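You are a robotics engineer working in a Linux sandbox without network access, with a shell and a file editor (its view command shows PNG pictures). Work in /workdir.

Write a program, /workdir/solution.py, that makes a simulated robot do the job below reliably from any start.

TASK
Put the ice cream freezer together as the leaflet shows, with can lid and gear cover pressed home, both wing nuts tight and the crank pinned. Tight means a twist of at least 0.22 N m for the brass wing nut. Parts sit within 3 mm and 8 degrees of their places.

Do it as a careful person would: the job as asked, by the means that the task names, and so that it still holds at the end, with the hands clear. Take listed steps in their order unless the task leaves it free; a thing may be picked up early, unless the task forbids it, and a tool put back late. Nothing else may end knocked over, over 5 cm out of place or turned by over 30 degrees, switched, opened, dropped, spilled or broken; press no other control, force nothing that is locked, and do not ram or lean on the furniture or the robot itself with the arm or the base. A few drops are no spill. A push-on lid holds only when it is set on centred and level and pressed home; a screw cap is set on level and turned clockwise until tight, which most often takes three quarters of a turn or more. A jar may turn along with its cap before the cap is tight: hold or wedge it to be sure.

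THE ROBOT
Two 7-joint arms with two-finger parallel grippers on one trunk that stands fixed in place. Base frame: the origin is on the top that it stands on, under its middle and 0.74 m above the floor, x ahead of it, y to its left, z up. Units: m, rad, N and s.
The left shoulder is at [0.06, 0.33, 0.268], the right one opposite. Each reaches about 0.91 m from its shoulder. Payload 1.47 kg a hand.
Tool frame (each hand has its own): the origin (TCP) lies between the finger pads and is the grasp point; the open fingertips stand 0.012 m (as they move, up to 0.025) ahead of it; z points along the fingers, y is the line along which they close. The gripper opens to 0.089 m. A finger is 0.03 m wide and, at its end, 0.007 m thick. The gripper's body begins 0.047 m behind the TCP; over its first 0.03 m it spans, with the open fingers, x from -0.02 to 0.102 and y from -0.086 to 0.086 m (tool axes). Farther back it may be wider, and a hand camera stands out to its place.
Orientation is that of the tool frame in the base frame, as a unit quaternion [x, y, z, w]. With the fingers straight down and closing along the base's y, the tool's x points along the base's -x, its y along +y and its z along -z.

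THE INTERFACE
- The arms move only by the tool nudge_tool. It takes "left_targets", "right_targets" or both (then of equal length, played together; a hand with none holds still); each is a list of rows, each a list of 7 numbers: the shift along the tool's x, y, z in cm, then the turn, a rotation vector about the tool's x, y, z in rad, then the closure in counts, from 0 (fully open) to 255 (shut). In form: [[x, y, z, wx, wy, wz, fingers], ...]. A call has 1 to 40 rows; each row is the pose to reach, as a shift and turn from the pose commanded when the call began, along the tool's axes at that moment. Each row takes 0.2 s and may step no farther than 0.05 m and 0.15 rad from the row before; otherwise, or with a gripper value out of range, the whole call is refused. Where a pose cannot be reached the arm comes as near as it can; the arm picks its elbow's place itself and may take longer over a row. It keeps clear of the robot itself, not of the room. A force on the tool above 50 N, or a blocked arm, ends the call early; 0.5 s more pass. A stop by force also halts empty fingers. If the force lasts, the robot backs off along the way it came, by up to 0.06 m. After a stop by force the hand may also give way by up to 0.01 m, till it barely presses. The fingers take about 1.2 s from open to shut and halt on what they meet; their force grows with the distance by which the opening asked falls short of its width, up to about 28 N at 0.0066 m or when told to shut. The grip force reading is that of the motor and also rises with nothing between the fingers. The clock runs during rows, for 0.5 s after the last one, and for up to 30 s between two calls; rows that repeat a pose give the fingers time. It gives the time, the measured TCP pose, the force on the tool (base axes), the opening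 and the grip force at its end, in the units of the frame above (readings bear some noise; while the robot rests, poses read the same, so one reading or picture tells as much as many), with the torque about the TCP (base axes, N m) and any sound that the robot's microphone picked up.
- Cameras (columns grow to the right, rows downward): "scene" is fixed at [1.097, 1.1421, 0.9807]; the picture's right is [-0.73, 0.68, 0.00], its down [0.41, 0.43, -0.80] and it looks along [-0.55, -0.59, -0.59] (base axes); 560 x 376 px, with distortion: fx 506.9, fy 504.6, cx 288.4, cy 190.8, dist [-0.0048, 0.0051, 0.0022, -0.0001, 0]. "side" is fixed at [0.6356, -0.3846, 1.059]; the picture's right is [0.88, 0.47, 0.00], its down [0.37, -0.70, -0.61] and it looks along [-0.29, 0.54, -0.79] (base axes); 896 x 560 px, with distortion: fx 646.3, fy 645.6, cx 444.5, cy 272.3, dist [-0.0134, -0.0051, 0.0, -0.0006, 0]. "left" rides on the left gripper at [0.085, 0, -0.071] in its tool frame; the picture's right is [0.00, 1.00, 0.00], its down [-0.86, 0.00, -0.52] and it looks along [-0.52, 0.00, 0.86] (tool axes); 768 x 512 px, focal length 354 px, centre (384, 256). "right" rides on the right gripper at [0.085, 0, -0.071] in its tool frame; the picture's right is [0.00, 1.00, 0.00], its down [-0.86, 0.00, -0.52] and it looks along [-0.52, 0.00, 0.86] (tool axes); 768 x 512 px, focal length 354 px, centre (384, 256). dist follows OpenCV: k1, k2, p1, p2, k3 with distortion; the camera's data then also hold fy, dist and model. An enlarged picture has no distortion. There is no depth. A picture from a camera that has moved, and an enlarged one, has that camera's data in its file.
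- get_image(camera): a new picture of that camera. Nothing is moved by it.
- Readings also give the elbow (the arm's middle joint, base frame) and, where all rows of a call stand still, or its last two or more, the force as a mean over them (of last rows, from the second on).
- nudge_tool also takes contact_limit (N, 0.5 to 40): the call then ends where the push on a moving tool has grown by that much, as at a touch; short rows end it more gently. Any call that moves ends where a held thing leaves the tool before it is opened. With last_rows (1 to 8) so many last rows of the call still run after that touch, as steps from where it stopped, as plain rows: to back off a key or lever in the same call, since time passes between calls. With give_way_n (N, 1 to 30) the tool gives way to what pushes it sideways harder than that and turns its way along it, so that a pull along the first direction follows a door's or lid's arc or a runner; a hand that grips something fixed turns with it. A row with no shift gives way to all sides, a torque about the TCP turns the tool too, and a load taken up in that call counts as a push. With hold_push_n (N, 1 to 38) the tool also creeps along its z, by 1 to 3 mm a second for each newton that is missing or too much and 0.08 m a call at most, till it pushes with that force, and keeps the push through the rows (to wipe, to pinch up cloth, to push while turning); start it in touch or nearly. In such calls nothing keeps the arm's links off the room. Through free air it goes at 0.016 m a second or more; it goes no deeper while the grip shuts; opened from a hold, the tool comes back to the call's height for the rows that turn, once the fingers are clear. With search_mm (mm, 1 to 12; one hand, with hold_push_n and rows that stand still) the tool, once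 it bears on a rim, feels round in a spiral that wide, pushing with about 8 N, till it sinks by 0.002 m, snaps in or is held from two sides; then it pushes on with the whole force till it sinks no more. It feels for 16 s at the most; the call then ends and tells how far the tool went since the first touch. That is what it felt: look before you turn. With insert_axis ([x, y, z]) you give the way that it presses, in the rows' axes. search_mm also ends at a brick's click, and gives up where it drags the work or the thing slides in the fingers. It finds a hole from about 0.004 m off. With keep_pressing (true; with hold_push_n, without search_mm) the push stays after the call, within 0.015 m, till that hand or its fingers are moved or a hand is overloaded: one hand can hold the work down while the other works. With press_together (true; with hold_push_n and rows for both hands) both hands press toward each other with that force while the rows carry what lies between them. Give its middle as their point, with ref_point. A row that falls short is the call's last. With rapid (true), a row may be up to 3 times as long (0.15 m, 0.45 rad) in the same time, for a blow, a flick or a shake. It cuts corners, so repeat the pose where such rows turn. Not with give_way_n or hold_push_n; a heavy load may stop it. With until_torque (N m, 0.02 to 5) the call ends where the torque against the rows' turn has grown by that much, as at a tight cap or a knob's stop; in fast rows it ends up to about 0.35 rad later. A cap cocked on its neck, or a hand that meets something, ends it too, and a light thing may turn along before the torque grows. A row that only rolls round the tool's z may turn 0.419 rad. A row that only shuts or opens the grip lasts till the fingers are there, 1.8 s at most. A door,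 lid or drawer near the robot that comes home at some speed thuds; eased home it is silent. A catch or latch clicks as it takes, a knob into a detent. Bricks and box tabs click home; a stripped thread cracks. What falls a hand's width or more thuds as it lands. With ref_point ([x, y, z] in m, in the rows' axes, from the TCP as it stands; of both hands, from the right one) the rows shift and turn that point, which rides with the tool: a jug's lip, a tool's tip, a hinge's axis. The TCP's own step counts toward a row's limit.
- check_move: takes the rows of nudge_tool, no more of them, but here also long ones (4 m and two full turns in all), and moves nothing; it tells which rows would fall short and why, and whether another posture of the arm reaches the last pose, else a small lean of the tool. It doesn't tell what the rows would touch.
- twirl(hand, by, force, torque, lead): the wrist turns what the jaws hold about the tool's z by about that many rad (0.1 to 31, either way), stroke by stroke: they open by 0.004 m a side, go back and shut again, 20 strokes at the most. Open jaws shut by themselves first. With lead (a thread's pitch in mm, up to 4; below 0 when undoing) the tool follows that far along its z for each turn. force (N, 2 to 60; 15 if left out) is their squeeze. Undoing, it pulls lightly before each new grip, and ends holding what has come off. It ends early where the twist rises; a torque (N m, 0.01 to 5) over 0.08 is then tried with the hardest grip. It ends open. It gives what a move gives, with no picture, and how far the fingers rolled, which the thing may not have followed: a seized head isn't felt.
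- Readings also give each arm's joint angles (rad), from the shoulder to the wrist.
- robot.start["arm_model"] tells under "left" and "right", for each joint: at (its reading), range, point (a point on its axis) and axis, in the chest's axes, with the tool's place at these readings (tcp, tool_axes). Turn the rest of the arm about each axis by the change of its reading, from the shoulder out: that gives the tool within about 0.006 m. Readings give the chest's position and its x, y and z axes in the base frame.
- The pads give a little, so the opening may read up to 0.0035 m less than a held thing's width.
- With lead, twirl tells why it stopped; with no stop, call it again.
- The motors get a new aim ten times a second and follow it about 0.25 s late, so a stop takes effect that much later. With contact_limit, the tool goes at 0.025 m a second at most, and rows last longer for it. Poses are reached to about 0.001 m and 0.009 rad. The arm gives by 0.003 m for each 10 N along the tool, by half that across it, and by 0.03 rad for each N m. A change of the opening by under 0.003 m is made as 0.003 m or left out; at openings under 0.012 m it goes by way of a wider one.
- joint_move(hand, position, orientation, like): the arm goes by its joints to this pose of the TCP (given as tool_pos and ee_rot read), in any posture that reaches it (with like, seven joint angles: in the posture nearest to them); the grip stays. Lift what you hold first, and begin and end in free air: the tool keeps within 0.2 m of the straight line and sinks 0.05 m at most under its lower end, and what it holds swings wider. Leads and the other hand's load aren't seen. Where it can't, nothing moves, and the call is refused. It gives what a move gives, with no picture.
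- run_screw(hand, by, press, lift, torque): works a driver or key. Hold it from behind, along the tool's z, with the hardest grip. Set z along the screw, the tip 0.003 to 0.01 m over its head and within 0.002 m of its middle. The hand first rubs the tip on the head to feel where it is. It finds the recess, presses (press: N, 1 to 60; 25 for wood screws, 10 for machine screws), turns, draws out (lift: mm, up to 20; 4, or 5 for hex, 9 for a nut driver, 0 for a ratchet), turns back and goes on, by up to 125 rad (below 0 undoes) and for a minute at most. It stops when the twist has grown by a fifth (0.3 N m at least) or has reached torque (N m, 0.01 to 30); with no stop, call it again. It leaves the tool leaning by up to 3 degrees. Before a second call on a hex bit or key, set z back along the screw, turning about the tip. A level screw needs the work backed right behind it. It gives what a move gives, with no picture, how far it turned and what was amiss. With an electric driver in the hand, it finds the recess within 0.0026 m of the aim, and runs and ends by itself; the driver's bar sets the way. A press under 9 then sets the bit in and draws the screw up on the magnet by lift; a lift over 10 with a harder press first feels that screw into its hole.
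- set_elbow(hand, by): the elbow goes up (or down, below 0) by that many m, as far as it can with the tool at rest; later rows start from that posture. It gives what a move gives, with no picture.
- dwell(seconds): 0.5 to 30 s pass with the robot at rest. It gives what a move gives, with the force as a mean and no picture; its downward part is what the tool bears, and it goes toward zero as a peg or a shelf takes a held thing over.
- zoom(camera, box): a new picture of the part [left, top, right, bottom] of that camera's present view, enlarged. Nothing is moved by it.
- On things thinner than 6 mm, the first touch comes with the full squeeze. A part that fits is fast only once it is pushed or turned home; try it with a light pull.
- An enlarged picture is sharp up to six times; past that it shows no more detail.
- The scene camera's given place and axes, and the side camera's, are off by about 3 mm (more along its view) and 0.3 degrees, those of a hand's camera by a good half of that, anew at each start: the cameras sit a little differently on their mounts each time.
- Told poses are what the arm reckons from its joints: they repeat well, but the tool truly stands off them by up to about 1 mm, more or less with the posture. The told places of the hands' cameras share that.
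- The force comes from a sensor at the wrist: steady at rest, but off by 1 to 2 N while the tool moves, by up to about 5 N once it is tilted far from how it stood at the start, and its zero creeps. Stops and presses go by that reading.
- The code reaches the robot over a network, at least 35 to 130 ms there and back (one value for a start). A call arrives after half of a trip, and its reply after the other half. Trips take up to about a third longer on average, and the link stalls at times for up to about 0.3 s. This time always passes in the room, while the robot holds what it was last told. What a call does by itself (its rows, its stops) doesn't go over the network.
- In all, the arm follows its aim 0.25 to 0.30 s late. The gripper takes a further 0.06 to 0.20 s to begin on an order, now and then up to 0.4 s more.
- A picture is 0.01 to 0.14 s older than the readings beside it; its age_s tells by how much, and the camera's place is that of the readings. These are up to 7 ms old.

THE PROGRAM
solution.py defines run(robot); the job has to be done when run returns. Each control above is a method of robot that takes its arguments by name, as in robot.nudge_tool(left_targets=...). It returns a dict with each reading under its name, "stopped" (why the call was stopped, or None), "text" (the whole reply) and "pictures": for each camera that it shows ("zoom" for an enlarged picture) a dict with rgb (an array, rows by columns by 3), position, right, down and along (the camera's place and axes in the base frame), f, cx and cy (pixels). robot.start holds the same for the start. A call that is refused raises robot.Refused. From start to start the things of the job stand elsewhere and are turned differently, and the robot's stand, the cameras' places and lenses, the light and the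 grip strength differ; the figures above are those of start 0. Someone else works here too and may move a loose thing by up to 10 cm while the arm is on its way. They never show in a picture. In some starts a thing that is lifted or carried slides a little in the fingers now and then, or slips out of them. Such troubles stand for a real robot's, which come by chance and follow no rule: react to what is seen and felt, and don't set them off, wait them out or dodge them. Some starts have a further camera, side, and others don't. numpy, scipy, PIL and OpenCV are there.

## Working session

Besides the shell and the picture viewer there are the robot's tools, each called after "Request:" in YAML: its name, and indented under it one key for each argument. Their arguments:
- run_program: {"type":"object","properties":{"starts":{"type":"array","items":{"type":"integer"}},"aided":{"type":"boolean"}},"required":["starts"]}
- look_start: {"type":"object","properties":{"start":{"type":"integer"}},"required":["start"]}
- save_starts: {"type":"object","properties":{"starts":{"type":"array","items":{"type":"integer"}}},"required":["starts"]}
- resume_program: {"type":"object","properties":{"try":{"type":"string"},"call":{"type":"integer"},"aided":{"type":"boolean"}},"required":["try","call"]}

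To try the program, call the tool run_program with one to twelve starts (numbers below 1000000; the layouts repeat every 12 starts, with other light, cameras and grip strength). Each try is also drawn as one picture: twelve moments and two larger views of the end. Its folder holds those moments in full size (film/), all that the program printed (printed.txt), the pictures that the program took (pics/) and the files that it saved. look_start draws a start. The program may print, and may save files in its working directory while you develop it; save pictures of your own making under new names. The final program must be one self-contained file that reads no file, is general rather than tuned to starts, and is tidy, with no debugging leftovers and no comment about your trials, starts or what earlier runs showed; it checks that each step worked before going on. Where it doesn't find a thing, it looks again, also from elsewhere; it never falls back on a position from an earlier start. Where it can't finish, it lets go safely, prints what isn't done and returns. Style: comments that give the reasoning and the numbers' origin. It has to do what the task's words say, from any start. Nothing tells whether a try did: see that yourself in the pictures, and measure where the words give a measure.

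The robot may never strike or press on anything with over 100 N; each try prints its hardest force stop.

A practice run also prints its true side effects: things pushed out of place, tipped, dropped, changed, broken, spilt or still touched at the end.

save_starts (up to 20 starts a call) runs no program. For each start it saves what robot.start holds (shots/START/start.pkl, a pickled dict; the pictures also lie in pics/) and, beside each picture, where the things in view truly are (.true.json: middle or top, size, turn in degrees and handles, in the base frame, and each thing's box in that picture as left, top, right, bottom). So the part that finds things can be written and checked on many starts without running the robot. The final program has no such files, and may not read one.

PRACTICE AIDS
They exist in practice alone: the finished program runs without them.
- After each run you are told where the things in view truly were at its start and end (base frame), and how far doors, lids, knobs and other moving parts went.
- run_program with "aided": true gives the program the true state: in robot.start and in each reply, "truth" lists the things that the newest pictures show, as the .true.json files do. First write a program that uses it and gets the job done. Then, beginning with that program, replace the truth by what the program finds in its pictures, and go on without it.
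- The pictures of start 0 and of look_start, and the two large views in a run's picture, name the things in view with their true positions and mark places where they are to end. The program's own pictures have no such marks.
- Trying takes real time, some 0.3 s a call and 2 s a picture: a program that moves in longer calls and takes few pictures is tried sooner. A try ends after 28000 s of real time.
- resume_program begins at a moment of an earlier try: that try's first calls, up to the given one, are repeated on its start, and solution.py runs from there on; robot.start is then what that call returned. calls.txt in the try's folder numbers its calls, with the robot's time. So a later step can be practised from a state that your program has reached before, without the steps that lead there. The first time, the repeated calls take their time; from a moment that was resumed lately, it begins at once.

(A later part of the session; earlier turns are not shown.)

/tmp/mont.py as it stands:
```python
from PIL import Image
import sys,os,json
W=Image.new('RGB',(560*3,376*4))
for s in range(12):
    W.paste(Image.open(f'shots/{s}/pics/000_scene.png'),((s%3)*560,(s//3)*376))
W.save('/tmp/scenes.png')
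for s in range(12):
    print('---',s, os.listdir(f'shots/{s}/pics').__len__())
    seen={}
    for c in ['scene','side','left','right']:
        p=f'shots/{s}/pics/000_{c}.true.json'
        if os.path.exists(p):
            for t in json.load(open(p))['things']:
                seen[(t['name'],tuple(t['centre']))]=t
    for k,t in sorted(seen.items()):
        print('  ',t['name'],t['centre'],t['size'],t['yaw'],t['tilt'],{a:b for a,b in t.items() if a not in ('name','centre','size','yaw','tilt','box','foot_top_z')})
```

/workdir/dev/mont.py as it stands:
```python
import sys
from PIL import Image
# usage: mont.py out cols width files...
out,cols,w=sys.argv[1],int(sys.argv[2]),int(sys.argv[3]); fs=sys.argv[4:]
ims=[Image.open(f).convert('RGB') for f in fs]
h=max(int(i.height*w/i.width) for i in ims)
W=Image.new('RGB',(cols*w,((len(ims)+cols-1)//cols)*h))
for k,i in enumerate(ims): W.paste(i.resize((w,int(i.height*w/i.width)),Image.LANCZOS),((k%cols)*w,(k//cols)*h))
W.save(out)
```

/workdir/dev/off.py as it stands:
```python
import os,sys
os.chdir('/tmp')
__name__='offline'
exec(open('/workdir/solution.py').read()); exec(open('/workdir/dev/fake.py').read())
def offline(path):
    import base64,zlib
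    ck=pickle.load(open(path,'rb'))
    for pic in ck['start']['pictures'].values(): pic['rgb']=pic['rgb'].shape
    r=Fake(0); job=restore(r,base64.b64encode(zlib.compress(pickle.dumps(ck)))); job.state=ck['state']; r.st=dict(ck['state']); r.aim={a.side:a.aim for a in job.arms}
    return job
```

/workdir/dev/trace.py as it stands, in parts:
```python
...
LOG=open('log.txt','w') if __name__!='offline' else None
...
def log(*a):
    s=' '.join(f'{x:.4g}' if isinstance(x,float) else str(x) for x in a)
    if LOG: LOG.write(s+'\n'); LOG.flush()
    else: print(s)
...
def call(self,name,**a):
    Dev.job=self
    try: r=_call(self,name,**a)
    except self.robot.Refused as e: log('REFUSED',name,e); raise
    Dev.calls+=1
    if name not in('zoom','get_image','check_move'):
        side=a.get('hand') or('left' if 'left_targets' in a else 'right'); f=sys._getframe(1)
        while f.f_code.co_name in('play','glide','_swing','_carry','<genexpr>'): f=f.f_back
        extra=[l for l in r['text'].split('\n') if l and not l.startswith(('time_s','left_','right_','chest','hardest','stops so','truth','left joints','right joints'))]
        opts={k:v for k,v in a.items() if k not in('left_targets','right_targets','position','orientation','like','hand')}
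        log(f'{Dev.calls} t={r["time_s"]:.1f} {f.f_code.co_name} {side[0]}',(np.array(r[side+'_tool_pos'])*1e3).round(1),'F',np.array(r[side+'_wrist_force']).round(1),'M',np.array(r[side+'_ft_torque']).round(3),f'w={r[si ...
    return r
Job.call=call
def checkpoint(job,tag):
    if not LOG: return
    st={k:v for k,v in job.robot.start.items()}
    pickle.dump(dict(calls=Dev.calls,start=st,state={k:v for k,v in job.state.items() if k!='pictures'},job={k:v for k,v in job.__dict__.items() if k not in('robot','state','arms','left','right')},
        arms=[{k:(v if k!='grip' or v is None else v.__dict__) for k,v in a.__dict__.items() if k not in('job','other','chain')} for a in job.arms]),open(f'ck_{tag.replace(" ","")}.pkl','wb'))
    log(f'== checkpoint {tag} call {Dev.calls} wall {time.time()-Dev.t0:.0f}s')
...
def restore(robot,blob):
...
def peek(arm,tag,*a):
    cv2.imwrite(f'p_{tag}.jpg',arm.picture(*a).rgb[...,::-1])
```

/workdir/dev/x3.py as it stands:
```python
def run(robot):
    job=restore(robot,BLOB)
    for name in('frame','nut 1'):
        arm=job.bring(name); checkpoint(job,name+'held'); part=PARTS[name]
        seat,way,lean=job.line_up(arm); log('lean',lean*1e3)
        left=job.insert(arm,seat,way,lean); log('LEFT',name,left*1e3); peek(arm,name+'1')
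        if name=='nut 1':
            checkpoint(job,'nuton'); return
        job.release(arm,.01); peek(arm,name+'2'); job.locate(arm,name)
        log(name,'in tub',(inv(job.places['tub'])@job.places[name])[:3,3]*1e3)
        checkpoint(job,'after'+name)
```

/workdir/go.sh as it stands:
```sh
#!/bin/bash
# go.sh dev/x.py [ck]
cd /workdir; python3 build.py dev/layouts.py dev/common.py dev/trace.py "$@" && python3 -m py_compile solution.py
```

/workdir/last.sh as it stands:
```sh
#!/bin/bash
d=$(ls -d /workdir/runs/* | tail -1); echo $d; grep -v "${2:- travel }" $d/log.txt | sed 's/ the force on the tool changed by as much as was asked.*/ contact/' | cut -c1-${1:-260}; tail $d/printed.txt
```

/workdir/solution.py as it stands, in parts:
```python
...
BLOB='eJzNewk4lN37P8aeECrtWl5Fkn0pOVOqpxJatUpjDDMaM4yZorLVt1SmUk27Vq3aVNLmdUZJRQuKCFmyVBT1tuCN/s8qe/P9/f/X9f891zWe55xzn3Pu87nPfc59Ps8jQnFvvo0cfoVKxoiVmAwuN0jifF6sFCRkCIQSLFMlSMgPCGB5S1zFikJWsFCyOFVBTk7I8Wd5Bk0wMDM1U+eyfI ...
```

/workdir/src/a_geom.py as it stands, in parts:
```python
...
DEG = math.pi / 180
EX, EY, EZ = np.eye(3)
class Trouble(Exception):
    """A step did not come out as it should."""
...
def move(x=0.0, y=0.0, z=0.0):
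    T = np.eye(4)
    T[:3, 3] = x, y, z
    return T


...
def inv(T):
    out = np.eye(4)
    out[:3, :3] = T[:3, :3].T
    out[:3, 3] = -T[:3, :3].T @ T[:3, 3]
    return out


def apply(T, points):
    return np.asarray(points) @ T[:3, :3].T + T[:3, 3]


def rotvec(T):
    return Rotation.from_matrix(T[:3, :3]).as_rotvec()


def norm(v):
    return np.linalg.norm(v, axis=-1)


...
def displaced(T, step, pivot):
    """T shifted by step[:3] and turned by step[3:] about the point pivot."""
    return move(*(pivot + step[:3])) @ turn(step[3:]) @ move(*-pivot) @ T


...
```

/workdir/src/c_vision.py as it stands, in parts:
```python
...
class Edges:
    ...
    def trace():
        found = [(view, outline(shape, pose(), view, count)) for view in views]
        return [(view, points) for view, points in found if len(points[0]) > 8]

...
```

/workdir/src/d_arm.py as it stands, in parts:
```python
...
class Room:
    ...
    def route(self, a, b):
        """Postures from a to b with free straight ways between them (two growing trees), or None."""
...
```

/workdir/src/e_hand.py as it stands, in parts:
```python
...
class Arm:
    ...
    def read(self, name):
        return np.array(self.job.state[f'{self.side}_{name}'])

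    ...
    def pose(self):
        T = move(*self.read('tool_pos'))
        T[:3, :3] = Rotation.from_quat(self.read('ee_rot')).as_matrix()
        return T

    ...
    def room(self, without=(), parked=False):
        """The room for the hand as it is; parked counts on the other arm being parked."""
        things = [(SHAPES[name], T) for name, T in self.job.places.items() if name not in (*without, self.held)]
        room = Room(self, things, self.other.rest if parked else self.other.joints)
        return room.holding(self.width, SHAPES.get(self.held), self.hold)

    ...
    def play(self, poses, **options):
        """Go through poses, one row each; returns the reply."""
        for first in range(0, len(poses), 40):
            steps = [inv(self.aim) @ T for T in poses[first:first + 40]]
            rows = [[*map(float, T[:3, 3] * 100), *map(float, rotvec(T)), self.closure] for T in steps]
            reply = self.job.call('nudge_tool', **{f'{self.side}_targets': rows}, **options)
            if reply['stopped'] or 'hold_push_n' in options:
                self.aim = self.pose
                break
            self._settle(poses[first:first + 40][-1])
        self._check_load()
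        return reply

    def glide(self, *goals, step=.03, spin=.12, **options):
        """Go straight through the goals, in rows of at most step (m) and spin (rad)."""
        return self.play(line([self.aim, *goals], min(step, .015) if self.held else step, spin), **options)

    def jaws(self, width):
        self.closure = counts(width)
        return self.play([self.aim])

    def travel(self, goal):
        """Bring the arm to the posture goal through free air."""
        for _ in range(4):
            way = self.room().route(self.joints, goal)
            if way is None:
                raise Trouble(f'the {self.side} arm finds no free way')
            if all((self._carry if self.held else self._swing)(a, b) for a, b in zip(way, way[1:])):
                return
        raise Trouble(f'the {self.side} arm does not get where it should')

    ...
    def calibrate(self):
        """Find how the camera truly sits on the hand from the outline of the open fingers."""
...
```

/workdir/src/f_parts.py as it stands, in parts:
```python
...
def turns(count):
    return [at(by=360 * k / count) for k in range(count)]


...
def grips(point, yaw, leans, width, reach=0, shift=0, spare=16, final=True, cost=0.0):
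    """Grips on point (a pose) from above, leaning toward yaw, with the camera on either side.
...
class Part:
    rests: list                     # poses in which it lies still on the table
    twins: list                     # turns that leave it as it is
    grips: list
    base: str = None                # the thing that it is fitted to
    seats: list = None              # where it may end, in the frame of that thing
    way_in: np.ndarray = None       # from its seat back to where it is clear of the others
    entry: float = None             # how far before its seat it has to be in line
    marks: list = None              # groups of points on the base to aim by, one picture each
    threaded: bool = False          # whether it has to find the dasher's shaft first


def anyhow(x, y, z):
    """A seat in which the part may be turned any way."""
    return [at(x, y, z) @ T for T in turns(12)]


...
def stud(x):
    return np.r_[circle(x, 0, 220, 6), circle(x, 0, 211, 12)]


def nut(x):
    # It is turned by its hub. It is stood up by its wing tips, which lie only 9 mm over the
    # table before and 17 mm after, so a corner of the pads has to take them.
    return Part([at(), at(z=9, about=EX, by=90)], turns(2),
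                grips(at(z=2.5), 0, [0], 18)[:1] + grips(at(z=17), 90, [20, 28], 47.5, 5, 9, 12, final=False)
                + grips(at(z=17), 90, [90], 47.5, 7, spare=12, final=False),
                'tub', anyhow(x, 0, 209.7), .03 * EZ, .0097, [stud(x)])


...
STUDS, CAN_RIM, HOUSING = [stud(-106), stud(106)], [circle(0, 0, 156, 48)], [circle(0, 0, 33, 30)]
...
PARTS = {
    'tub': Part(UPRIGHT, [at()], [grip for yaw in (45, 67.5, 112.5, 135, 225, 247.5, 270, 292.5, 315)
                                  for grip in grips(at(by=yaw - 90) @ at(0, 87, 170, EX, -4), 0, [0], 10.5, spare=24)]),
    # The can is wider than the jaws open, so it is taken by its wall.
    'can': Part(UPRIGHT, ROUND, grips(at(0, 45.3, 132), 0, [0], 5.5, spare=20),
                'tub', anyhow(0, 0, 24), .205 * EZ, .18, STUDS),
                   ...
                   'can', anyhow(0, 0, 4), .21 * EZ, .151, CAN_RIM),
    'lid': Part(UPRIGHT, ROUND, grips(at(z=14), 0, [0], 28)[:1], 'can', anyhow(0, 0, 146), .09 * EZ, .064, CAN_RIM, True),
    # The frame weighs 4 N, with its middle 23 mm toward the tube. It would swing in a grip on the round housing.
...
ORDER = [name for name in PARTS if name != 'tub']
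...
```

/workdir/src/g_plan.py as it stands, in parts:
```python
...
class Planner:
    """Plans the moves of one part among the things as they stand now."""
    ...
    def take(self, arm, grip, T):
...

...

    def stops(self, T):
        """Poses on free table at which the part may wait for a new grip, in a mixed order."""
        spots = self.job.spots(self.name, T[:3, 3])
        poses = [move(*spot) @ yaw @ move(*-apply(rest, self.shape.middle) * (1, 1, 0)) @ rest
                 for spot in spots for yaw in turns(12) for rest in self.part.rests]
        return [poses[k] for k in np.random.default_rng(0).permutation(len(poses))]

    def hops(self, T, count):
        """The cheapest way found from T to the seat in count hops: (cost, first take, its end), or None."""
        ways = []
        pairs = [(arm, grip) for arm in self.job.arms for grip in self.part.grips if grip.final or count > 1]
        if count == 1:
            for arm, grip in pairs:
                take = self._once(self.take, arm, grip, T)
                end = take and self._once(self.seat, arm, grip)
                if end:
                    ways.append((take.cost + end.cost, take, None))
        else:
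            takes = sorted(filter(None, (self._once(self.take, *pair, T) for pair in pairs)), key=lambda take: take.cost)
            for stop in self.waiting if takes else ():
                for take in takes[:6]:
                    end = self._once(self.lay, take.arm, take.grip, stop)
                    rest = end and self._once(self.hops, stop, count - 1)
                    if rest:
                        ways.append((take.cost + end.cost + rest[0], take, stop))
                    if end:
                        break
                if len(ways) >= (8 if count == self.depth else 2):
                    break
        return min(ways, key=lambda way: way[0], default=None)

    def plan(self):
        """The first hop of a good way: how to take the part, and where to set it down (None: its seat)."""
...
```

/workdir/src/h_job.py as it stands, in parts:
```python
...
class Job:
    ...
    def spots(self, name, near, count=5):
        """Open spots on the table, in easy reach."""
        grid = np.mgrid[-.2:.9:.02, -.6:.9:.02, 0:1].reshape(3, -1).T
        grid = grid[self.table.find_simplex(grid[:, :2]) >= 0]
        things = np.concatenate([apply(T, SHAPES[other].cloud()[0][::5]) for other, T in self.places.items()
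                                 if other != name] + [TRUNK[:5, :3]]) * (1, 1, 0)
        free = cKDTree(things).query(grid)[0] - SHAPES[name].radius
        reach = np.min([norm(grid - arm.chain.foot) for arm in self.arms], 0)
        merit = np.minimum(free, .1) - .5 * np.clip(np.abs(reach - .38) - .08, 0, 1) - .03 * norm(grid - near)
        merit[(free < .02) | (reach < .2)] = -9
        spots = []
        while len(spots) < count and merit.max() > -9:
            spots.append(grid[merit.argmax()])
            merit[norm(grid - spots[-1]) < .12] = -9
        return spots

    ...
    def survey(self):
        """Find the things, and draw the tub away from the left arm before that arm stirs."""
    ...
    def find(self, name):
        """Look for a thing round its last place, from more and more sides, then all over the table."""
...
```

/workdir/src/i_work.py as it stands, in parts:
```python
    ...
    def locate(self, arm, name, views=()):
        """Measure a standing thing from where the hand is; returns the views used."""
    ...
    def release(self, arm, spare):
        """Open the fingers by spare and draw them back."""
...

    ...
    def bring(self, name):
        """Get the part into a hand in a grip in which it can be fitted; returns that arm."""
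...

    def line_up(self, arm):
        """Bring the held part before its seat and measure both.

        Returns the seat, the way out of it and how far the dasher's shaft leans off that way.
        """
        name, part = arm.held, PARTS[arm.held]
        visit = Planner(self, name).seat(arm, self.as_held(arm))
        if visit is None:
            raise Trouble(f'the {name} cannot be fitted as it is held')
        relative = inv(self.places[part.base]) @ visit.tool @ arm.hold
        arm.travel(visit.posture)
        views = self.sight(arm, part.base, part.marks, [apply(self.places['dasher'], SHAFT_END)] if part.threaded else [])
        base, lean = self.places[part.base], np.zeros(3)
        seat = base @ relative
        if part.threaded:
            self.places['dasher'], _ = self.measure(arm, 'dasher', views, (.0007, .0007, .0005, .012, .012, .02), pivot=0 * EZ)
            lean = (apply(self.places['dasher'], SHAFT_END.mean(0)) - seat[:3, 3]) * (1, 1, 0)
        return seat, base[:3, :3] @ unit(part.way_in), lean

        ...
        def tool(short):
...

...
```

```bash
cd /workdir/runs/018_start10; python3 ../../dev/mont.py /tmp/m.jpg 2 640 f011_nut.jpg f012_nut.jpg p_frame2.jpg f008_frame.jpg; grep travel log.txt | tail -12| cut -c1-220
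```

```text
187 t=294.8 travel l [289.1 262.5 538.2] F [-0.1 -0.1 -4. ] M [ 0.1  -0.02 -0.01] w=21.5  
188 t=298.6 travel l [289.8 262.4 297.8] F [-0.3 -0.2 -3.6] M [ 0.1  -0.04  0.  ] w=21.8  
209 t=326.9 travel l [462.5 357.3 277.3] F [-0.5  0.2  0.3] M [-0.03 -0.08  0.02] w=59.2  
210 t=330.0 travel l [506.7 462.8  58.9] F [-0.4 -0.1  0.8] M [ 0.01 -0.11 -0.01] w=59.2  
218 t=349.1 travel l [445.2 465.7 306. ] F [-0.6  0.2  0.4] M [-0.02 -0.13  0.  ] w=48.1  
219 t=353.1 travel l [463.4 287.3 293.4] F [-0.1 -0.2  0.9] M [ 0.01 -0.1  -0.03] w=48.1  
220 t=354.1 travel l [463.8 287.4 293.4] F [-0.4 -0.4  0.9] M [ 0.02 -0.16 -0.07] w=48.1  
221 t=357.8 travel l [394.3 112.6 297.6] F [-0.1 -0.4  0.8] M [ 0.01 -0.09 -0.04] w=48.1  
222 t=358.7 travel l [395.  113.3 296.8] F [-0.1 -0.6  0.9] M [ 0.04 -0.1  -0.06] w=48.1  
223 t=362.1 travel l [254.   -7.8 308.5] F [ 0.1 -0.7  0.4] M [ 0.07 -0.01 -0.05] w=48.1  
224 t=363.0 travel l [254.1  -8.3 308.6] F [ 0.  -0.6  0.5] M [ 0.05 -0.04 -0.04] w=48.1  
225 t=366.5 travel l [256.3 -12.6  83.9] F [ 0.  -0.7  1. ] M [ 0.06 -0.05 -0.05] w=17.0  stopped in row 15 (left hand): the held thing left the tool; the commanded pose is now the measured one
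```

View /tmp/m.jpg

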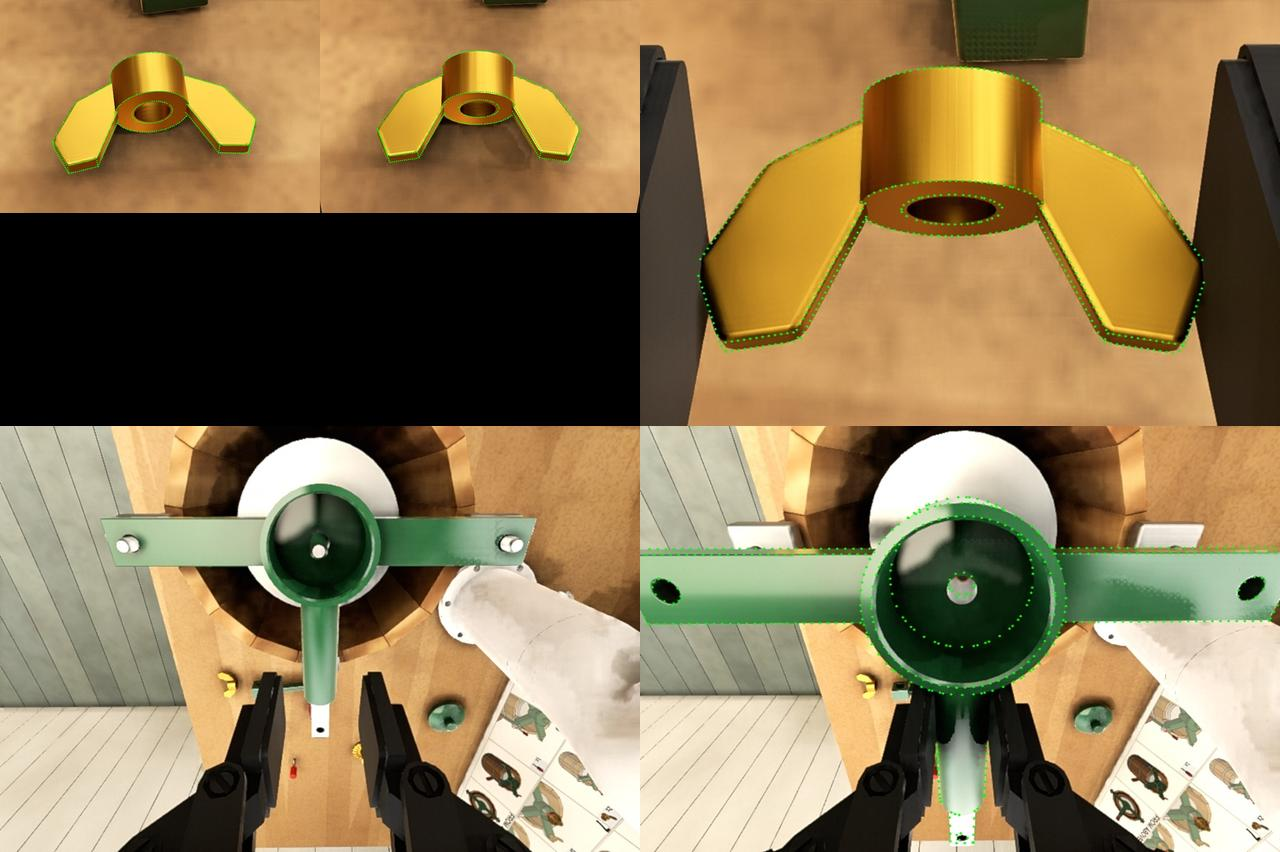

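```bash
cd /workdir; python3 - <<'E'
p='src/g_plan.py'; s=open(p).read()
old=s[s.index("    def stops(self"):s.index("    def hops(self")]
new='''    def stops(self, T):
        """Poses on the table at which the part may wait for a new grip: where it lies, then on open spots."""
        here = apply(T, self.shape.middle) * (1, 1, 0)
        poses = [yaw @ move(*-apply(rest, self.shape.middle) * (1, 1, 0)) @ rest for yaw in turns(12) for rest in self.part.rests]
        poses.sort(key=lambda pose: norm(rotvec(pose @ inv(T))))
        return [move(*spot) @ pose for spot in [here] + self.job.spots(self.name, here) for pose in poses]

'''
s=s.replace(old,new)
s=s.replace("""                        ways.append((take.cost + end.cost + rest[0], take, stop))
""","""                        # The grips that cannot fit the part are the least secure, so their ways should be short.
                        far = norm(end.tool[:3, 3] - take.tool[:3, 3]) + .15 * norm(rotvec(inv(end.tool) @ take.tool))
                        ways.append((take.cost + end.cost + rest[0] + 6 * far, take, stop))
""")
open(p,'w').write(s)
p='src/h_job.py'; s=open(p).read()
s=s.replace("- .03 * norm(grid - near)","- .12 * norm(grid - near)")
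open(p,'w').write(s)
E
cat > /tmp/t.py <<'E'
exec(open('/workdir/dev/off.py').read())
job=offline('/workdir/runs/018_start10/ck_afterframe.pkl')
for name in('nut 1','nut 2','crank'):
    t=time.time(); P=Planner(job,name); c,take,stop=P.plan(); print(name,c,take.arm.side,P.part.grips.index(take.grip),take.cost,job.places[name][:3,3],stop is not None and stop[:3,3],time.time()-t)
E
sed -i "s/for name in('frame','nut 1')/for name in('nut 1',)/" dev/x3.py; ./go.sh dev/x3.py runs/018_start10/ck_afterframe.pkl; python3 /tmp/t.py
```

```text
resume at call 207
nut 1 13.887396738586343 left 3 3.7815342056086774 [0.416 0.467 0.009] [0.428 0.466 0.   ] 2.23697566986084
nut 2 10.657092906527515 left 3 2.7280366962827487 [0.43  0.311 0.009] [0.435 0.3   0.   ] 1.950131893157959
crank 9.750738881682256 left 11 1.337991775249199 [0.384 0.472 0.013] [0.26  0.517 0.01 ] 5.073065280914307
```

Request:
resume_program:
  try: "018_start10"
  call: 207

```text
start 10: the program crashed; ended at 362 s after 24 calls; force stops 0; side effects: none; picture: runs/019_start10/film.png
truly, at the start (base frame, m): ice cream tub middle [0.27, 0.251, 0.11], turned 90.0 degrees; cream can middle [0.153, 0.036, 0.078], turned 16.0 degrees; ice cream dasher middle [0.341, 0.009, 0.032], turned -109.0 degrees; gear frame middle [0.265, 0.463, 0.016], turned 90.0 degrees; bevel gear middle [0.204, 0.619, 0.013], turned -176.0 degrees; freezer crank middle [0.337, 0.496, 0.013], turned 95.0 degrees; crank pin middle [0.335, 0.642, 0.02], turned 142.0 degrees; cream can lid middle [0.19, -0.153, 0.014], turned -92.0 degrees; brass wing nut middle [0.429, 0.464, 0.009], turned 95.0 degrees; brass wing nut middle [0.435, 0.297, 0.009], turned 26.0 degrees; gear cover middle [0.076, 0.532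, 0.018], turned 148.0 degrees; leaflet middle [-0.1, 0.588, 0.133], turned 86.0 degrees
truly, at the end (base frame, m): ice cream tub middle [0.289, 0.217, 0.11], turned 90.0 degrees; cream can middle [0.29, 0.215, 0.102], turned 47.0 degrees; ice cream dasher middle [0.291, 0.215, 0.131], turned 45.0 degrees; gear frame middle [0.296, 0.474, 0.032], turned 88.0 degrees; bevel gear middle [0.204, 0.619, 0.013], turned -176.0 degrees; freezer crank middle [0.342, 0.509, 0.013], turned 90.0 degrees; crank pin middle [0.335, 0.642, 0.02], turned 142.0 degrees; cream can lid middle [0.29, 0.215, 0.184], turned -37.0 degrees; brass wing nut middle [0.428, 0.465, 0.012], turned -60.0 degrees; brass wing nut middle [0.435, 0.297, 0.009], turned 26.0 degrees; gear cover middle [0.076, 0.532, 0.018], turned 148.0 degrees; pin block middle [0.382, 0.57, 0.014], turned 90.0 degrees
Traceback (most recent call last):
  File "solution.py", line 1796, in run
    arm=job.bring(name); checkpoint(job,name+'held'); part=PARTS[name]
  File "solution.py", line 1638, in bring
    self.fetch(name, take)
    ~~~~~~~~~~^^^^^^^^^^^^
  File "solution.py", line 1588, in fetch
    arm.travel(visit.posture)
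    ~~~~~~~~~~^^^^^^^^^^^^^^^
  File "solution.py", line 986, in travel
    raise Trouble(f'the {self.side} arm does not get where it should')
<run_path>.Trouble: the left arm does not get where it should
```

```bash
cd /workdir; ./last.sh 200 xxx
```

```text
/workdir/runs/019_start10
208 t=322.2 jaws l [290.6 266.8 302.8] F [-0.3  0.  -0.2] M [-0.01 -0.04  0.  ] w=59.9  
209 t=325.4 travel l [462.3 357.7 273.4] F [-0.5  0.   0.4] M [ 0.   -0.09  0.01] w=59.9  
210 t=328.4 travel l [507.1 462.6  58.9] F [-0.6 -0.2  0.9] M [ 0.01 -0.16 -0.05] w=59.9  
  fit#1 locate nut n=1 q=[0.78] d= [ 0.28 -2.12 -0.36] r= [-0.04 -0.02  7.04]
212 t=329.8 fetch l [475.7 467.3  42.3] F [-0.8  0.1  1. ] M [ 0.01 -0.16  0.01] w=59.9  
  fit#2 locate nut n=2 q=[0.76 0.79] d= [ 0.37 -0.03  0.38] r= [-0.07  0.21  0.15]
214 t=332.4 fetch l [445.6 465.3  25.5] F [-0.5 -0.1  1. ] M [ 0.02 -0.16 -0.02] w=59.9 {'contact_limit': 6} 
215 t=334.2 jaws l [445.4 465.4  25.8] F [-0.6  0.   1.1] M [ 0.01 -0.17  0.  ] w=48.1  
216 t=335.8 lift l [445.5 465.3  65.7] F [-0.8 -0.3  0.8] M [ 0.03 -0.18 -0.03] w=48.1  
  fit#3 inspect nut n=1 q=[0.75] d= [ 0.46  0.19 -0.26] r= [-0.1   0.12 -0.08]
  fit#4 inspect nut n=1 q=[0.74] d= [ 0.71  0.16 -0.52] r= [-0.06  0.14 -0.03]
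218 t=344.8 travel l [442.6 473.8 128.3] F [-1.1  0.4 -0.4] M [-0.05 -0.13  0.06] w=48.1  
219 t=345.6 travel l [442.5 473.9 128.1] F [-1.   0.5 -0.3] M [-0.06 -0.14  0.06] w=48.1  
220 t=347.1 travel l [442.4 473.9  68.4] F [-0.9  0.5  0. ] M [-0.06 -0.12  0.06] w=48.1  
  fit#5 inspect nut n=1 q=[0.64] d= [ 0.14 -0.03 -0.03] r= [ 0.18 -0.3  -0.11]
  fit#6 inspect nut n=1 q=[0.64] d= [ 0.19 -0.02 -0.06] r= [ 0.18 -0.38 -0.12]
222 t=348.6 lay l [442.4 474.3  35.2] F [-0.7  0.6  0.1] M [-0.06 -0.12  0.06] w=48.1  
223 t=351.1 lay l [442.4 474.3  28.6] F [-1.1  0.6  0.6] M [-0.07 -0.14  0.07] w=48.1 {'contact_limit': 3} stopped in row 10 (left hand): contact
224 t=352.3 jaws l [442.4 474.3  28.6] F [-1.1  0.6  0.3] M [-0.06 -0.16  0.07] w=59.6  
225 t=353.7 release l [449.8 478.6  46.8] F [-0.8  0.5  0.1] M [-0.06 -0.1   0.04] w=59.6  
226 t=354.7 release l [469.9 491.2  90.5] F [-0.9  0.4 -0.2] M [-0.06 -0.11  0.05] w=59.6  
227 t=356.5 jaws l [470.5 491.   90.2] F [-0.9  0.6  0.2] M [-0.08 -0.13  0.06] w=34.4  
228 t=358.9 travel l [428.2 465.8  97.7] F [-0.2 -0.2  0. ] M [ 0.03 -0.02  0.  ] w=34.4  
229 t=359.9 travel l [428.4 466.2  97.7] F [-0.3 -0.2  0. ] M [ 0.03 -0.05 -0.01] w=34.4  
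230 t=360.9 travel l [428.4 466.2  97.7] F [-0.2 -0.2  0.1] M [ 0.02 -0.02 -0.01] w=34.4  
231 t=361.9 travel l [428.4 466.2  97.7] F [-0.4 -0.1 -0.1] M [ 0.02 -0.06  0.  ] w=34.4  
    arm=job.bring(name); checkpoint(job,name+'held'); part=PARTS[name]
  File "solution.py", line 1638, in bring
    self.fetch(name, take)
    ~~~~~~~~~~^^^^^^^^^^^^
  File "solution.py", line 1588, in fetch
    arm.travel(visit.posture)
    ~~~~~~~~~~^^^^^^^^^^^^^^^
  File "solution.py", line 986, in travel
    raise Trouble(f'the {self.side} arm does not get where it should')
<run_path>.Trouble: the left arm does not get where it should
```

```bash
cd /workdir; python3 - <<'E'
p='src/i_work.py'; s=open(p).read()
i=s.index("    def line_up(self")
head,tail=s[:i].rstrip()+'\n',s[i:]
open(p,'w').write(head)
open('src/j_fit.py','w').write('''
    # -- fitting -----------------------------------------------------------

'''+tail+'''
    def press(self, arm):
        """Press a lid or cover home: push fits take up to 35 N."""
        reply = arm.play([arm.aim] * 15, hold_push_n=38)
        arm.glide(arm.aim @ move(z=-.001))
        return 'heard' in reply['text']

    def mount(self, arm):
        """Fit the held part and let go of it."""
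        name, part = arm.held, PARTS[arm.held]
        for _ in range(3):
            seat, way, lean = self.line_up(arm)
            short = self.insert(arm, seat, way, lean)
            if short < part.slack:
                break
            arm.glide(move(*way * (norm(part.way_in) - short)) @ arm.aim, step=.004)
        else:
            raise Trouble(f'the {name} does not go in')
        if name in ('lid', 'cover'):
            self.press(arm)
        if name.startswith('nut'):
            self.screw(arm, seat)
        self.release(arm, part.let_go)
        self.locate(arm, name)

    def install(self, name):
        for _ in range(4):
            try:
                self.mount(next((arm for arm in self.arms if arm.held), None) or self.bring(name))
                return
            except Lost as lost:
                print(lost)
                self.find(lost.name)
        raise Trouble(f'the {name} cannot be fitted')
''')
p='src/f_parts.py'; s=open(p).read()
s=s.replace("    threaded: bool = False ","    threaded: bool = False ").replace("# whether it has to find the dasher's shaft first\n","# whether it has to find the dasher's shaft first\n    slack: float = .004             # how far short of its seat a light push may leave it\n    let_go: float = .006            # how far the fingers may open there\n")
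s=s.replace(".03 * EZ, .0097, [stud(x)])",".03 * EZ, .0097, [stud(x)], slack=.012)")
s=s.replace("anyhow(0, 0, 146), .09 * EZ, .064, CAN_RIM, True)","anyhow(0, 0, 146), .09 * EZ, .064, CAN_RIM, True, .005)")
open(p,'w').write(s)
p='src/e_hand.py'; s=open(p).read()
s=s.replace("""        for _ in range(4):
            way = self.room().route(self.joints, goal)""","""        for attempt in range(4):
            # The robot may settle on a neighbouring posture; asking a third time would not change that.
            if attempt > 1 and norm(self.pose[:3, 3] - self.chain.pose(goal)[:3, 3]) < .005:
                return
            way = self.room().route(self.joints, goal)""")
open(p,'w').write(s)
p='dev/trace.py'; s=open(p).read()
s=s.replace("""    return r
Job.call=call""","""        if name=='joint_move' and np.abs(np.array(r[side+'_joint angles'])-a['like']).max()>.1: log('   JOINTS',np.array(r[side+'_joint angles']),'asked',np.array(a['like']))
    return r
Job.call=call""")
s+='''
_insert=Job.insert
def insert(self,arm,seat,way,lean):
    r=_insert(self,arm,seat,way,lean); log('SHORT',arm.held,r*1e3,'lean',(lean*1e3).round(1)); return r
Job.insert=insert
_install=Job.install
def install(self,name):
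    log('#### INSTALL',name); _install(self,name); b=PARTS[name].base
    T=inv(self.places[b])@self.places[name]; log('RESULT',name,'in',b,(T[:3,3]*1e3).round(1),(rotvec(T)/DEG).round(1)); checkpoint(self,'after'+name)
Job.install=install
_plan=Planner.plan
def plan(self):
    t=time.time(); c,take,stop=_plan(self); log('PLAN',self.name,'cost %.1f'%c,take.arm.side,'grip',self.part.grips.index(take.grip),'stop',stop is not None and (stop[:3,3]*1e3).round(),'%.1fs'%(time.time()-t)); return c,take,stop
Planner.plan=plan
def print(*a,**k):
    import builtins; builtins.print(*a,**k)
    if LOG: log('PRINT',*a)
'''
open(p,'w').write(s)
E
cat > dev/x1.py <<'E'
class Stop(Exception): pass
def screw(self,arm,seat):
    checkpoint(self,'nuton'); peek(arm,'nuton'); raise Stop
Job.screw=screw
def run(robot):
    job=Job(robot)
    for arm in job.arms: arm.calibrate()
    job.survey(); checkpoint(job,'survey')
    try:
        for name in ORDER: job.install(name)
    except Stop: pass
E
./go.sh dev/x1.py
```

```text
(no output)
```

Request:
run_program:
  starts: [0,2,4,7]

```text
start 0: the program ran to its end; ended at 480 s after 285 calls; force stops 0; side effects: ic nut1 is still touched; picture: runs/020_start0/film.png
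truly, at the start (base frame, m): ice cream tub middle [0.242, 0.261, 0.11], turned 90.0 degrees; cream can middle [0.042, 0.171, 0.078], turned 103.0 degrees; ice cream dasher middle [0.411, 0.138, 0.032], turned -89.0 degrees; gear frame middle [0.265, 0.463, 0.016], turned 90.0 degrees; bevel gear middle [0.39, 0.649, 0.013], turned -170.0 degrees; freezer crank middle [0.381, 0.489, 0.013], turned 78.0 degrees; crank pin middle [0.186, 0.603, 0.02], turned 10.0 degrees; cream can lid middle [0.333, -0.172, 0.014], turned 166.0 degrees; brass wing nut middle [0.321, 0.106, 0.009], turned -39.0 degrees; brass wing nut middle [0.48, 0.41, 0.009], turned -79.0 degrees; gear cover middle [0.186, 0.696, 0.018], turned 83.0 degrees; pin block middle [0.382, 0.57, 0.014], turned 90.0 degrees
truly, at the end (base frame, m): ice cream tub middle [0.277, 0.244, 0.11], turned 104.0 degrees; cream can middle [0.278, 0.242, 0.102], turned 176.0 degrees; ice cream dasher middle [0.279, 0.242, 0.131], turned 59.0 degrees; gear frame middle [0.265, 0.294, 0.216], turned 103.0 degrees; bevel gear middle [0.39, 0.649, 0.013], turned -170.0 degrees; freezer crank middle [0.381, 0.489, 0.013], turned 78.0 degrees; crank pin middle [0.186, 0.603, 0.02], turned 10.0 degrees; cream can lid middle [0.278, 0.242, 0.184], turned 150.0 degrees; brass wing nut middle [0.321, 0.106, 0.009], turned -39.0 degrees; brass wing nut middle [0.174, 0.218, 0.23], turned 159.0 degrees; gear cover middle [0.186, 0.696, 0.018], turned 83.0 degrees

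start 2: the program ran to its end; ended at 552 s after 326 calls; force stops 0; side effects: ic nut0 is still touched; picture: runs/020_start2/film.png
truly, at the start (base frame, m): ice cream tub middle [0.282, 0.266, 0.11], turned 91.0 degrees; cream can middle [0.205, 0.083, 0.078], turned -49.0 degrees; ice cream dasher middle [0.363, 0.015, 0.032], turned -92.0 degrees; gear frame middle [0.265, 0.463, 0.016], turned 90.0 degrees; bevel gear middle [0.453, 0.343, 0.013], turned -68.0 degrees; freezer crank middle [0.392, 0.508, 0.013], turned 97.0 degrees; crank pin middle [0.149, 0.633, 0.02], turned -37.0 degrees; cream can lid middle [0.214, -0.168, 0.014], turned 123.0 degrees; brass wing nut middle [0.428, 0.131, 0.009], turned -88.0 degrees; brass wing nut middle [0.487, 0.192, 0.009], turned 137.0 degrees; gear cover middle [0.399, 0.644, 0.018], turned -179.0 degrees; pin block middle [0.382, 0.57, 0.014], turned 90.0 degrees
truly, at the end (base frame, m): ice cream tub middle [0.3, 0.232, 0.11], turned 91.0 degrees; cream can middle [0.301, 0.23, 0.102], turned -20.0 degrees; ice cream dasher middle [0.301, 0.229, 0.131], turned -107.0 degrees; gear frame middle [0.3, 0.283, 0.216], turned 90.0 degrees; bevel gear middle [0.453, 0.343, 0.013], turned -68.0 degrees; freezer crank middle [0.392, 0.508, 0.013], turned 97.0 degrees; crank pin middle [0.149, 0.633, 0.02], turned -37.0 degrees; cream can lid middle [0.301, 0.23, 0.184], turned 171.0 degrees; brass wing nut middle [0.194, 0.229, 0.23], turned 120.0 degrees; brass wing nut middle [0.487, 0.192, 0.009], turned 137.0 degrees; gear cover middle [0.399, 0.644, 0.018], turned -179.0 degrees; pin block middle [0.382, 0.57, 0.014], turned 90.0 degrees; leaflet middle [-0.041, 0.667, 0.133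], turned 71.0 degrees
the lid is not where it was
the nut 1 is not where it was

start 4: the program ran to its end; ended at 392 s after 242 calls; force stops 0; side effects: ic nut0 is still touched; picture: runs/020_start4/film.png
truly, at the start (base frame, m): ice cream tub middle [0.25, 0.247, 0.11], turned 87.0 degrees; cream can middle [0.052, 0.118, 0.078], turned 180.0 degrees; ice cream dasher middle [0.358, 0.017, 0.032], turned -92.0 degrees; gear frame middle [0.265, 0.463, 0.016], turned 90.0 degrees; bevel gear middle [0.085, 0.567, 0.013], turned -111.0 degrees; freezer crank middle [0.33, 0.496, 0.013], turned 81.0 degrees; crank pin middle [0.265, 0.645, 0.02], turned -178.0 degrees; cream can lid middle [0.24, -0.113, 0.014], turned -13.0 degrees; brass wing nut middle [0.426, 0.227, 0.009], turned 82.0 degrees; brass wing nut middle [0.463, 0.36, 0.009], turned -44.0 degrees; gear cover middle [0.46, 0.479, 0.018], turned 141.0 degrees; pin block middle [0.382, 0.57, 0.014], turned 90.0 degrees
truly, at the end (base frame, m): ice cream tub middle [0.267, 0.212, 0.11], turned 100.0 degrees; cream can middle [0.268, 0.21, 0.102], turned -138.0 degrees; ice cream dasher middle [0.268, 0.21, 0.131], turned 56.0 degrees; gear frame middle [0.258, 0.263, 0.216], turned 100.0 degrees; bevel gear middle [0.085, 0.567, 0.013], turned -111.0 degrees; freezer crank middle [0.33, 0.496, 0.013], turned 81.0 degrees; crank pin middle [0.265, 0.645, 0.02], turned -178.0 degrees; cream can lid middle [0.268, 0.21, 0.184], turned 29.0 degrees; brass wing nut middle [0.163, 0.193, 0.23], turned 160.0 degrees; brass wing nut middle [0.463, 0.36, 0.009], turned -44.0 degrees; gear cover middle [0.46, 0.479, 0.018], turned 141.0 degrees

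start 7: the program ran to its end; ended at 399 s after 242 calls; force stops 0; side effects: ic nut1 is still touched; picture: runs/020_start7/film.png
truly, at the start (base frame, m): ice cream tub middle [0.27, 0.251, 0.11], turned 90.0 degrees; cream can middle [0.165, 0.066, 0.078], turned 6.0 degrees; ice cream dasher middle [0.377, 0.034, 0.032], turned -77.0 degrees; gear frame middle [0.266, 0.451, 0.016], turned 91.0 degrees; bevel gear middle [0.175, 0.64, 0.013], turned 49.0 degrees; freezer crank middle [0.401, 0.502, 0.013], turned 87.0 degrees; crank pin middle [0.473, 0.339, 0.02], turned -175.0 degrees; cream can lid middle [0.234, -0.084, 0.014], turned 75.0 degrees; brass wing nut middle [0.447, 0.209, 0.009], turned 6.0 degrees; brass wing nut middle [0.427, 0.262, 0.009], turned 28.0 degrees; gear cover middle [0.295, 0.648, 0.018], turned 112.0 degrees; leaflet middle [-0.011, 0.695, 0.133], turned 83.0 degrees
truly, at the end (base frame, m): ice cream tub middle [0.275, 0.212, 0.11], turned 101.0 degrees; cream can middle [0.276, 0.211, 0.102], turned 47.0 degrees; ice cream dasher middle [0.276, 0.212, 0.131], turned 58.0 degrees; gear frame middle [0.265, 0.263, 0.216], turned 101.0 degrees; bevel gear middle [0.175, 0.64, 0.013], turned 49.0 degrees; freezer crank middle [0.401, 0.502, 0.013], turned 87.0 degrees; crank pin middle [0.473, 0.339, 0.02], turned -175.0 degrees; cream can lid middle [0.276, 0.211, 0.184], turned 124.0 degrees; brass wing nut middle [0.447, 0.209, 0.009], turned 6.0 degrees; brass wing nut middle [0.172, 0.189, 0.23], turned -19.0 degrees; gear cover middle [0.295, 0.648, 0.018], turned 112.0 degrees
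```

```bash
cd /workdir; cat > sum.sh <<'E'
#!/bin/bash
for d in /workdir/runs/$1*; do echo "=== $d"; grep -E "${2:-RESULT|SHORT|PLAN|PRINT|JOINTS|REFUSED|heard|left the tool}" $d/log.txt | sed -E 's/F \[.*\] w=/w=/' | cut -c1-${3:-170}; tail -n 1 $d/log.txt | cut -c1-120; done
E
chmod +x sum.sh; ./sum.sh 020
```

```text
=== /workdir/runs/020_start0
PLAN can cost 3.8 left grip 1 stop False 2.6s
   JOINTS [ 0.571 -0.368 -0.075  1.429 -0.026  2.087  1.684] asked [ 0.442 -0.367  0.003  1.431  0.007  2.084  1.645]
SHORT can -0.3122 lean [0. 0. 0.]
RESULT can in tub [ 1.  -1.  24.2] [-0.2 -0.3 60.2]
PLAN dasher cost 2.1 left grip 4 stop False 4.5s
   JOINTS [ 0.705 -0.035 -0.065  1.709  0.099  1.216  2.405] asked [ 0.592 -0.037  0.045  1.71   0.105  1.214  2.397]
   JOINTS [ 0.649 -0.075 -0.12   1.728  0.169  1.34   2.241] asked [ 0.49  -0.074  0.032  1.726  0.179  1.342  2.237]
SHORT dasher -0.3152 lean [0. 0. 0.]
RESULT dasher in can [ 0.2 -1.1  3.6] [   0.    -0.  -151.2]
PLAN lid cost 2.2 left grip 0 stop False 0.8s
   JOINTS [0.237 0.082 0.098 1.939 0.255 1.518 0.599] asked [ 0.387  0.078 -0.056  1.942  0.264  1.517  0.591]
PLAN lid cost 2.0 left grip 0 stop False 0.8s
PLAN lid cost 1.8 left grip 0 stop False 0.8s
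SHORT lid 1.373 lean [ 0.7 -0.4  0. ]
166 t=297.7 press l [279.6 242.6 207.1] w=28.1 {'hold_push_n': 38} heard: snap
RESULT lid in can [ -0.5  -0.4 146.1] [  0.1  -0.2 -89.9]
PLAN frame cost 5.3 left grip 1 stop False 0.5s
SHORT frame 0.4534 lean [ 1.6 -0.7  0. ]
RESULT frame in tub [  0.6   0.2 200.6] [-0.1 -0.2 -0.3]
PLAN nut 1 cost 14.9 left grip 5 stop [484. 398.   9.] 6.2s
PLAN nut 1 cost 10.2 left grip 3 stop [484. 410.   0.] 1.5s
PLAN nut 1 cost 6.1 left grip 0 stop False 0.5s
SHORT nut 1 7.448 lean [0. 0. 0.]
== checkpoint nuton call 284 wall 679s
=== /workdir/runs/020_start2
PLAN can cost 1.6 left grip 1 stop False 5.4s
SHORT can 0.09115 lean [0. 0. 0.]
RESULT can in tub [ 0.3 -1.  23.9] [-0.3  0.3 30.1]
PLAN dasher cost 2.3 left grip 7 stop False 3.8s
SHORT dasher 0.229 lean [0. 0. 0.]
RESULT dasher in can [0.3 0.7 4.2] [ 0.1 -0.4 87.3]
PLAN lid cost 2.4 left grip 0 stop False 1.3s
110 t=220.8 travel l [320.4 -50.6 208.9] w=0.0  heard: thud | stopped in row 13 (left hand): the held thing left the tool; the commanded pose is now the measured one
PRINT the lid is not where it was
PLAN lid cost 1.8 left grip 0 stop False 1.4s
SHORT lid 1.785 lean [ 0.1 -0.9  0. ]
143 t=273.2 press l [303.5 229.1 207.6] w=28.1 {'hold_push_n': 38} heard: snap
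RESULT lid in can [  0.3  -0.3 146.3] [-0.   0.1 -0.1]
PLAN frame cost 3.4 left grip 0 stop False 0.5s
SHORT frame 1.142 lean [ 1.  -1.2  0. ]
RESULT frame in tub [  0.2  -0.1 201.5] [-0.4  0.1 -0.3]
PLAN nut 1 cost 14.2 right grip 5 stop [428. 142.   9.] 11.4s
PLAN nut 1 cost 9.4 right grip 3 stop [428. 130.   0.] 2.2s
220 t=397.3 travel r [433.5 118.6 128.6] w=14.8  stopped in row 4 (right hand): the held thing left the tool; the commanded pose is now the measured one
PRINT the nut 1 is not where it was
   JOINTS [ 0.777  0.065 -0.037  2.     0.576  0.773 -1.182] asked [ 0.678  0.067  0.065  2.     0.57   0.773 -1.182]
PLAN nut 1 cost 11.8 right grip 5 stop [451.  98.   9.] 7.8s
PLAN nut 1 cost 8.6 left grip 3 stop [445.  87.   0.] 2.5s
PLAN nut 1 cost 5.3 right grip 0 stop False 0.9s
PLAN nut 1 cost 4.3 right grip 0 stop False 1.0s
SHORT nut 1 8.055 lean [0. 0. 0.]
== checkpoint nuton call 325 wall 773s
=== /workdir/runs/020_start4
PLAN can cost 2.4 left grip 1 stop False 5.9s
SHORT can -0.3966 lean [0. 0. 0.]
RESULT can in tub [ 0.1  1.2 24.1] [ 0.2  0.1 30.1]
PLAN dasher cost 2.3 left grip 7 stop False 3.6s
   JOINTS [ 0.475  0.    -0.127  1.716  0.311  2.056 -1.447] asked [ 0.338 -0.001  0.009  1.718  0.311  2.054 -1.446]
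   JOINTS [ 0.454 -0.026 -0.147  1.745  0.342  2.066 -1.494] asked [ 0.297 -0.024  0.006  1.745  0.344  2.068 -1.5  ]
SHORT dasher 0.1262 lean [0. 0. 0.]
RESULT dasher in can [-0.4 -0.2  4.1] [  -0.2   -0.1 -119.8]
PLAN lid cost 2.0 left grip 0 stop False 0.8s
   JOINTS [ 0.119 -0.042  0.283  2.026  0.311  1.677 -2.534] asked [ 0.461 -0.041 -0.056  2.029  0.305  1.67  -2.522]
SHORT lid 1.043 lean [-0.  -0.7  0. ]
142 t=257.8 press l [268.3 209.9 207.3] w=26.5 {'hold_push_n': 38} heard: snap
RESULT lid in can [ -0.3  -0.6 145.6] [-0.2  0.  -0.3]
PLAN frame cost 6.8 left grip 1 stop False 0.4s
SHORT frame 0.626 lean [ 0.7 -1.4  0. ]
RESULT frame in tub [ -0.7  -0.1 200.4] [-0.   0.4 -0.1]
PLAN nut 1 cost 14.1 left grip 3 stop [280. -20.   0.] 5.2s
   JOINTS [ 0.913  0.045  0.304  2.176 -0.518  1.213 -1.194] asked [ 1.084  0.044  0.131  2.175 -0.513  1.21  -1.198]
PLAN nut 1 cost 6.1 left grip 0 stop False 0.9s
SHORT nut 1 8.051 lean [0. 0. 0.]
== checkpoint nuton call 241 wall 591s
=== /workdir/runs/020_start7
PLAN can cost 1.6 left grip 1 stop False 5.7s
SHORT can 0.9547 lean [0. 0. 0.]
RESULT can in tub [ 1.3  1.6 24.9] [ 0.3 -0.2 29.8]
PLAN dasher cost 2.3 left grip 7 stop False 3.1s
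SHORT dasher 0.8814 lean [0. 0. 0.]
RESULT dasher in can [-0.3 -0.5  4.8] [  -0.3    0.1 -117.7]
PLAN lid cost 2.1 left grip 0 stop False 0.9s
SHORT lid 1.736 lean [0.2 0.3 0. ]
138 t=252.8 press l [279.7 210.  208. ] w=26.0 {'hold_push_n': 38} heard: snap
RESULT lid in can [  0.2   0.3 146.4] [-0.2  0.   0.3]
PLAN frame cost 4.8 left grip 1 stop False 0.4s
SHORT frame 0.466 lean [1.1 0.5 0. ]
RESULT frame in tub [ -0.2  -0.1 200.2] [-0.   0.4  0. ]
PLAN nut 1 cost 10.8 left grip 3 stop [420. 360.   0.] 1.8s
   JOINTS [-0.126  0.094 -0.182  2.232  0.354  1.218  0.555] asked [-0.259  0.093 -0.046  2.231  0.345  1.218  0.56 ]
PLAN nut 1 cost 5.1 left grip 0 stop False 0.5s
SHORT nut 1 8.51 lean [0. 0. 0.]
== checkpoint nuton call 241 wall 598s
```

```bash
cd /workdir; cat > dev/x3.py <<'E'
def run(robot):
    job=restore(robot,BLOB); arm=next(a for a in job.arms if a.held); log(arm.joints, arm.hold[:3,3]*1e3, rotvec(arm.pose@arm.hold)/DEG)
    nut=arm.pose@arm.hold; c=nut[:3,3].copy()
    def spin(by,**k):
        arm.play([displaced(arm.aim,np.r_[0,0,0,-EZ*a],c) for a in np.linspace(0,by,int(abs(by)/.14)+2)[1:]],**k)
    for k in range(4):
        spin(math.pi/4,hold_push_n=4)
    peek(arm,'a',c,.03)
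    for stroke in range(3):
        arm.jaws(.026); peek(arm,f'b{stroke}',c,.03)
        arm.glide(move(z=.025)@arm.aim); spin(-math.pi); arm.glide(move(z=-.025)@arm.aim,step=.005,contact_limit=5); arm.jaws(0)
        spin(math.pi,hold_push_n=3,until_torque=.2); log(arm.joints)
E
sed -i 's/_check_load()/_check_load()/' src/e_hand.py; ./go.sh dev/x3.py runs/020_start7/ck_nuton.pkl
```

```text
resume at call 241
```

Request:
resume_program:
  try: "020_start7"
  call: 241

```text
start 7: the program ran to its end; ended at 453 s after 26 calls; force stops 0; side effects: ic nut1 is still touched; picture: runs/021_start7/film.png
truly, at the start (base frame, m): ice cream tub middle [0.27, 0.251, 0.11], turned 90.0 degrees; cream can middle [0.165, 0.066, 0.078], turned 6.0 degrees; ice cream dasher middle [0.377, 0.034, 0.032], turned -77.0 degrees; gear frame middle [0.266, 0.451, 0.016], turned 91.0 degrees; bevel gear middle [0.175, 0.64, 0.013], turned 49.0 degrees; freezer crank middle [0.401, 0.502, 0.013], turned 87.0 degrees; crank pin middle [0.473, 0.339, 0.02], turned -175.0 degrees; cream can lid middle [0.234, -0.084, 0.014], turned 75.0 degrees; brass wing nut middle [0.447, 0.209, 0.009], turned 6.0 degrees; brass wing nut middle [0.427, 0.262, 0.009], turned 28.0 degrees; gear cover middle [0.295, 0.648, 0.018], turned 112.0 degrees; leaflet middle [-0.011, 0.695, 0.133], turned 83.0 degrees
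truly, at the end (base frame, m): ice cream tub middle [0.275, 0.212, 0.11], turned 101.0 degrees; cream can middle [0.276, 0.211, 0.102], turned 47.0 degrees; ice cream dasher middle [0.276, 0.212, 0.131], turned 58.0 degrees; gear frame middle [0.265, 0.263, 0.216], turned 101.0 degrees; bevel gear middle [0.175, 0.64, 0.013], turned 49.0 degrees; freezer crank middle [0.401, 0.502, 0.013], turned 87.0 degrees; crank pin middle [0.473, 0.339, 0.02], turned -175.0 degrees; cream can lid middle [0.276, 0.211, 0.184], turned 124.0 degrees; brass wing nut middle [0.447, 0.209, 0.009], turned 6.0 degrees; brass wing nut middle [0.172, 0.189, 0.227], turned -16.0 degrees; gear cover middle [0.295, 0.648, 0.018], turned 112.0 degrees
```

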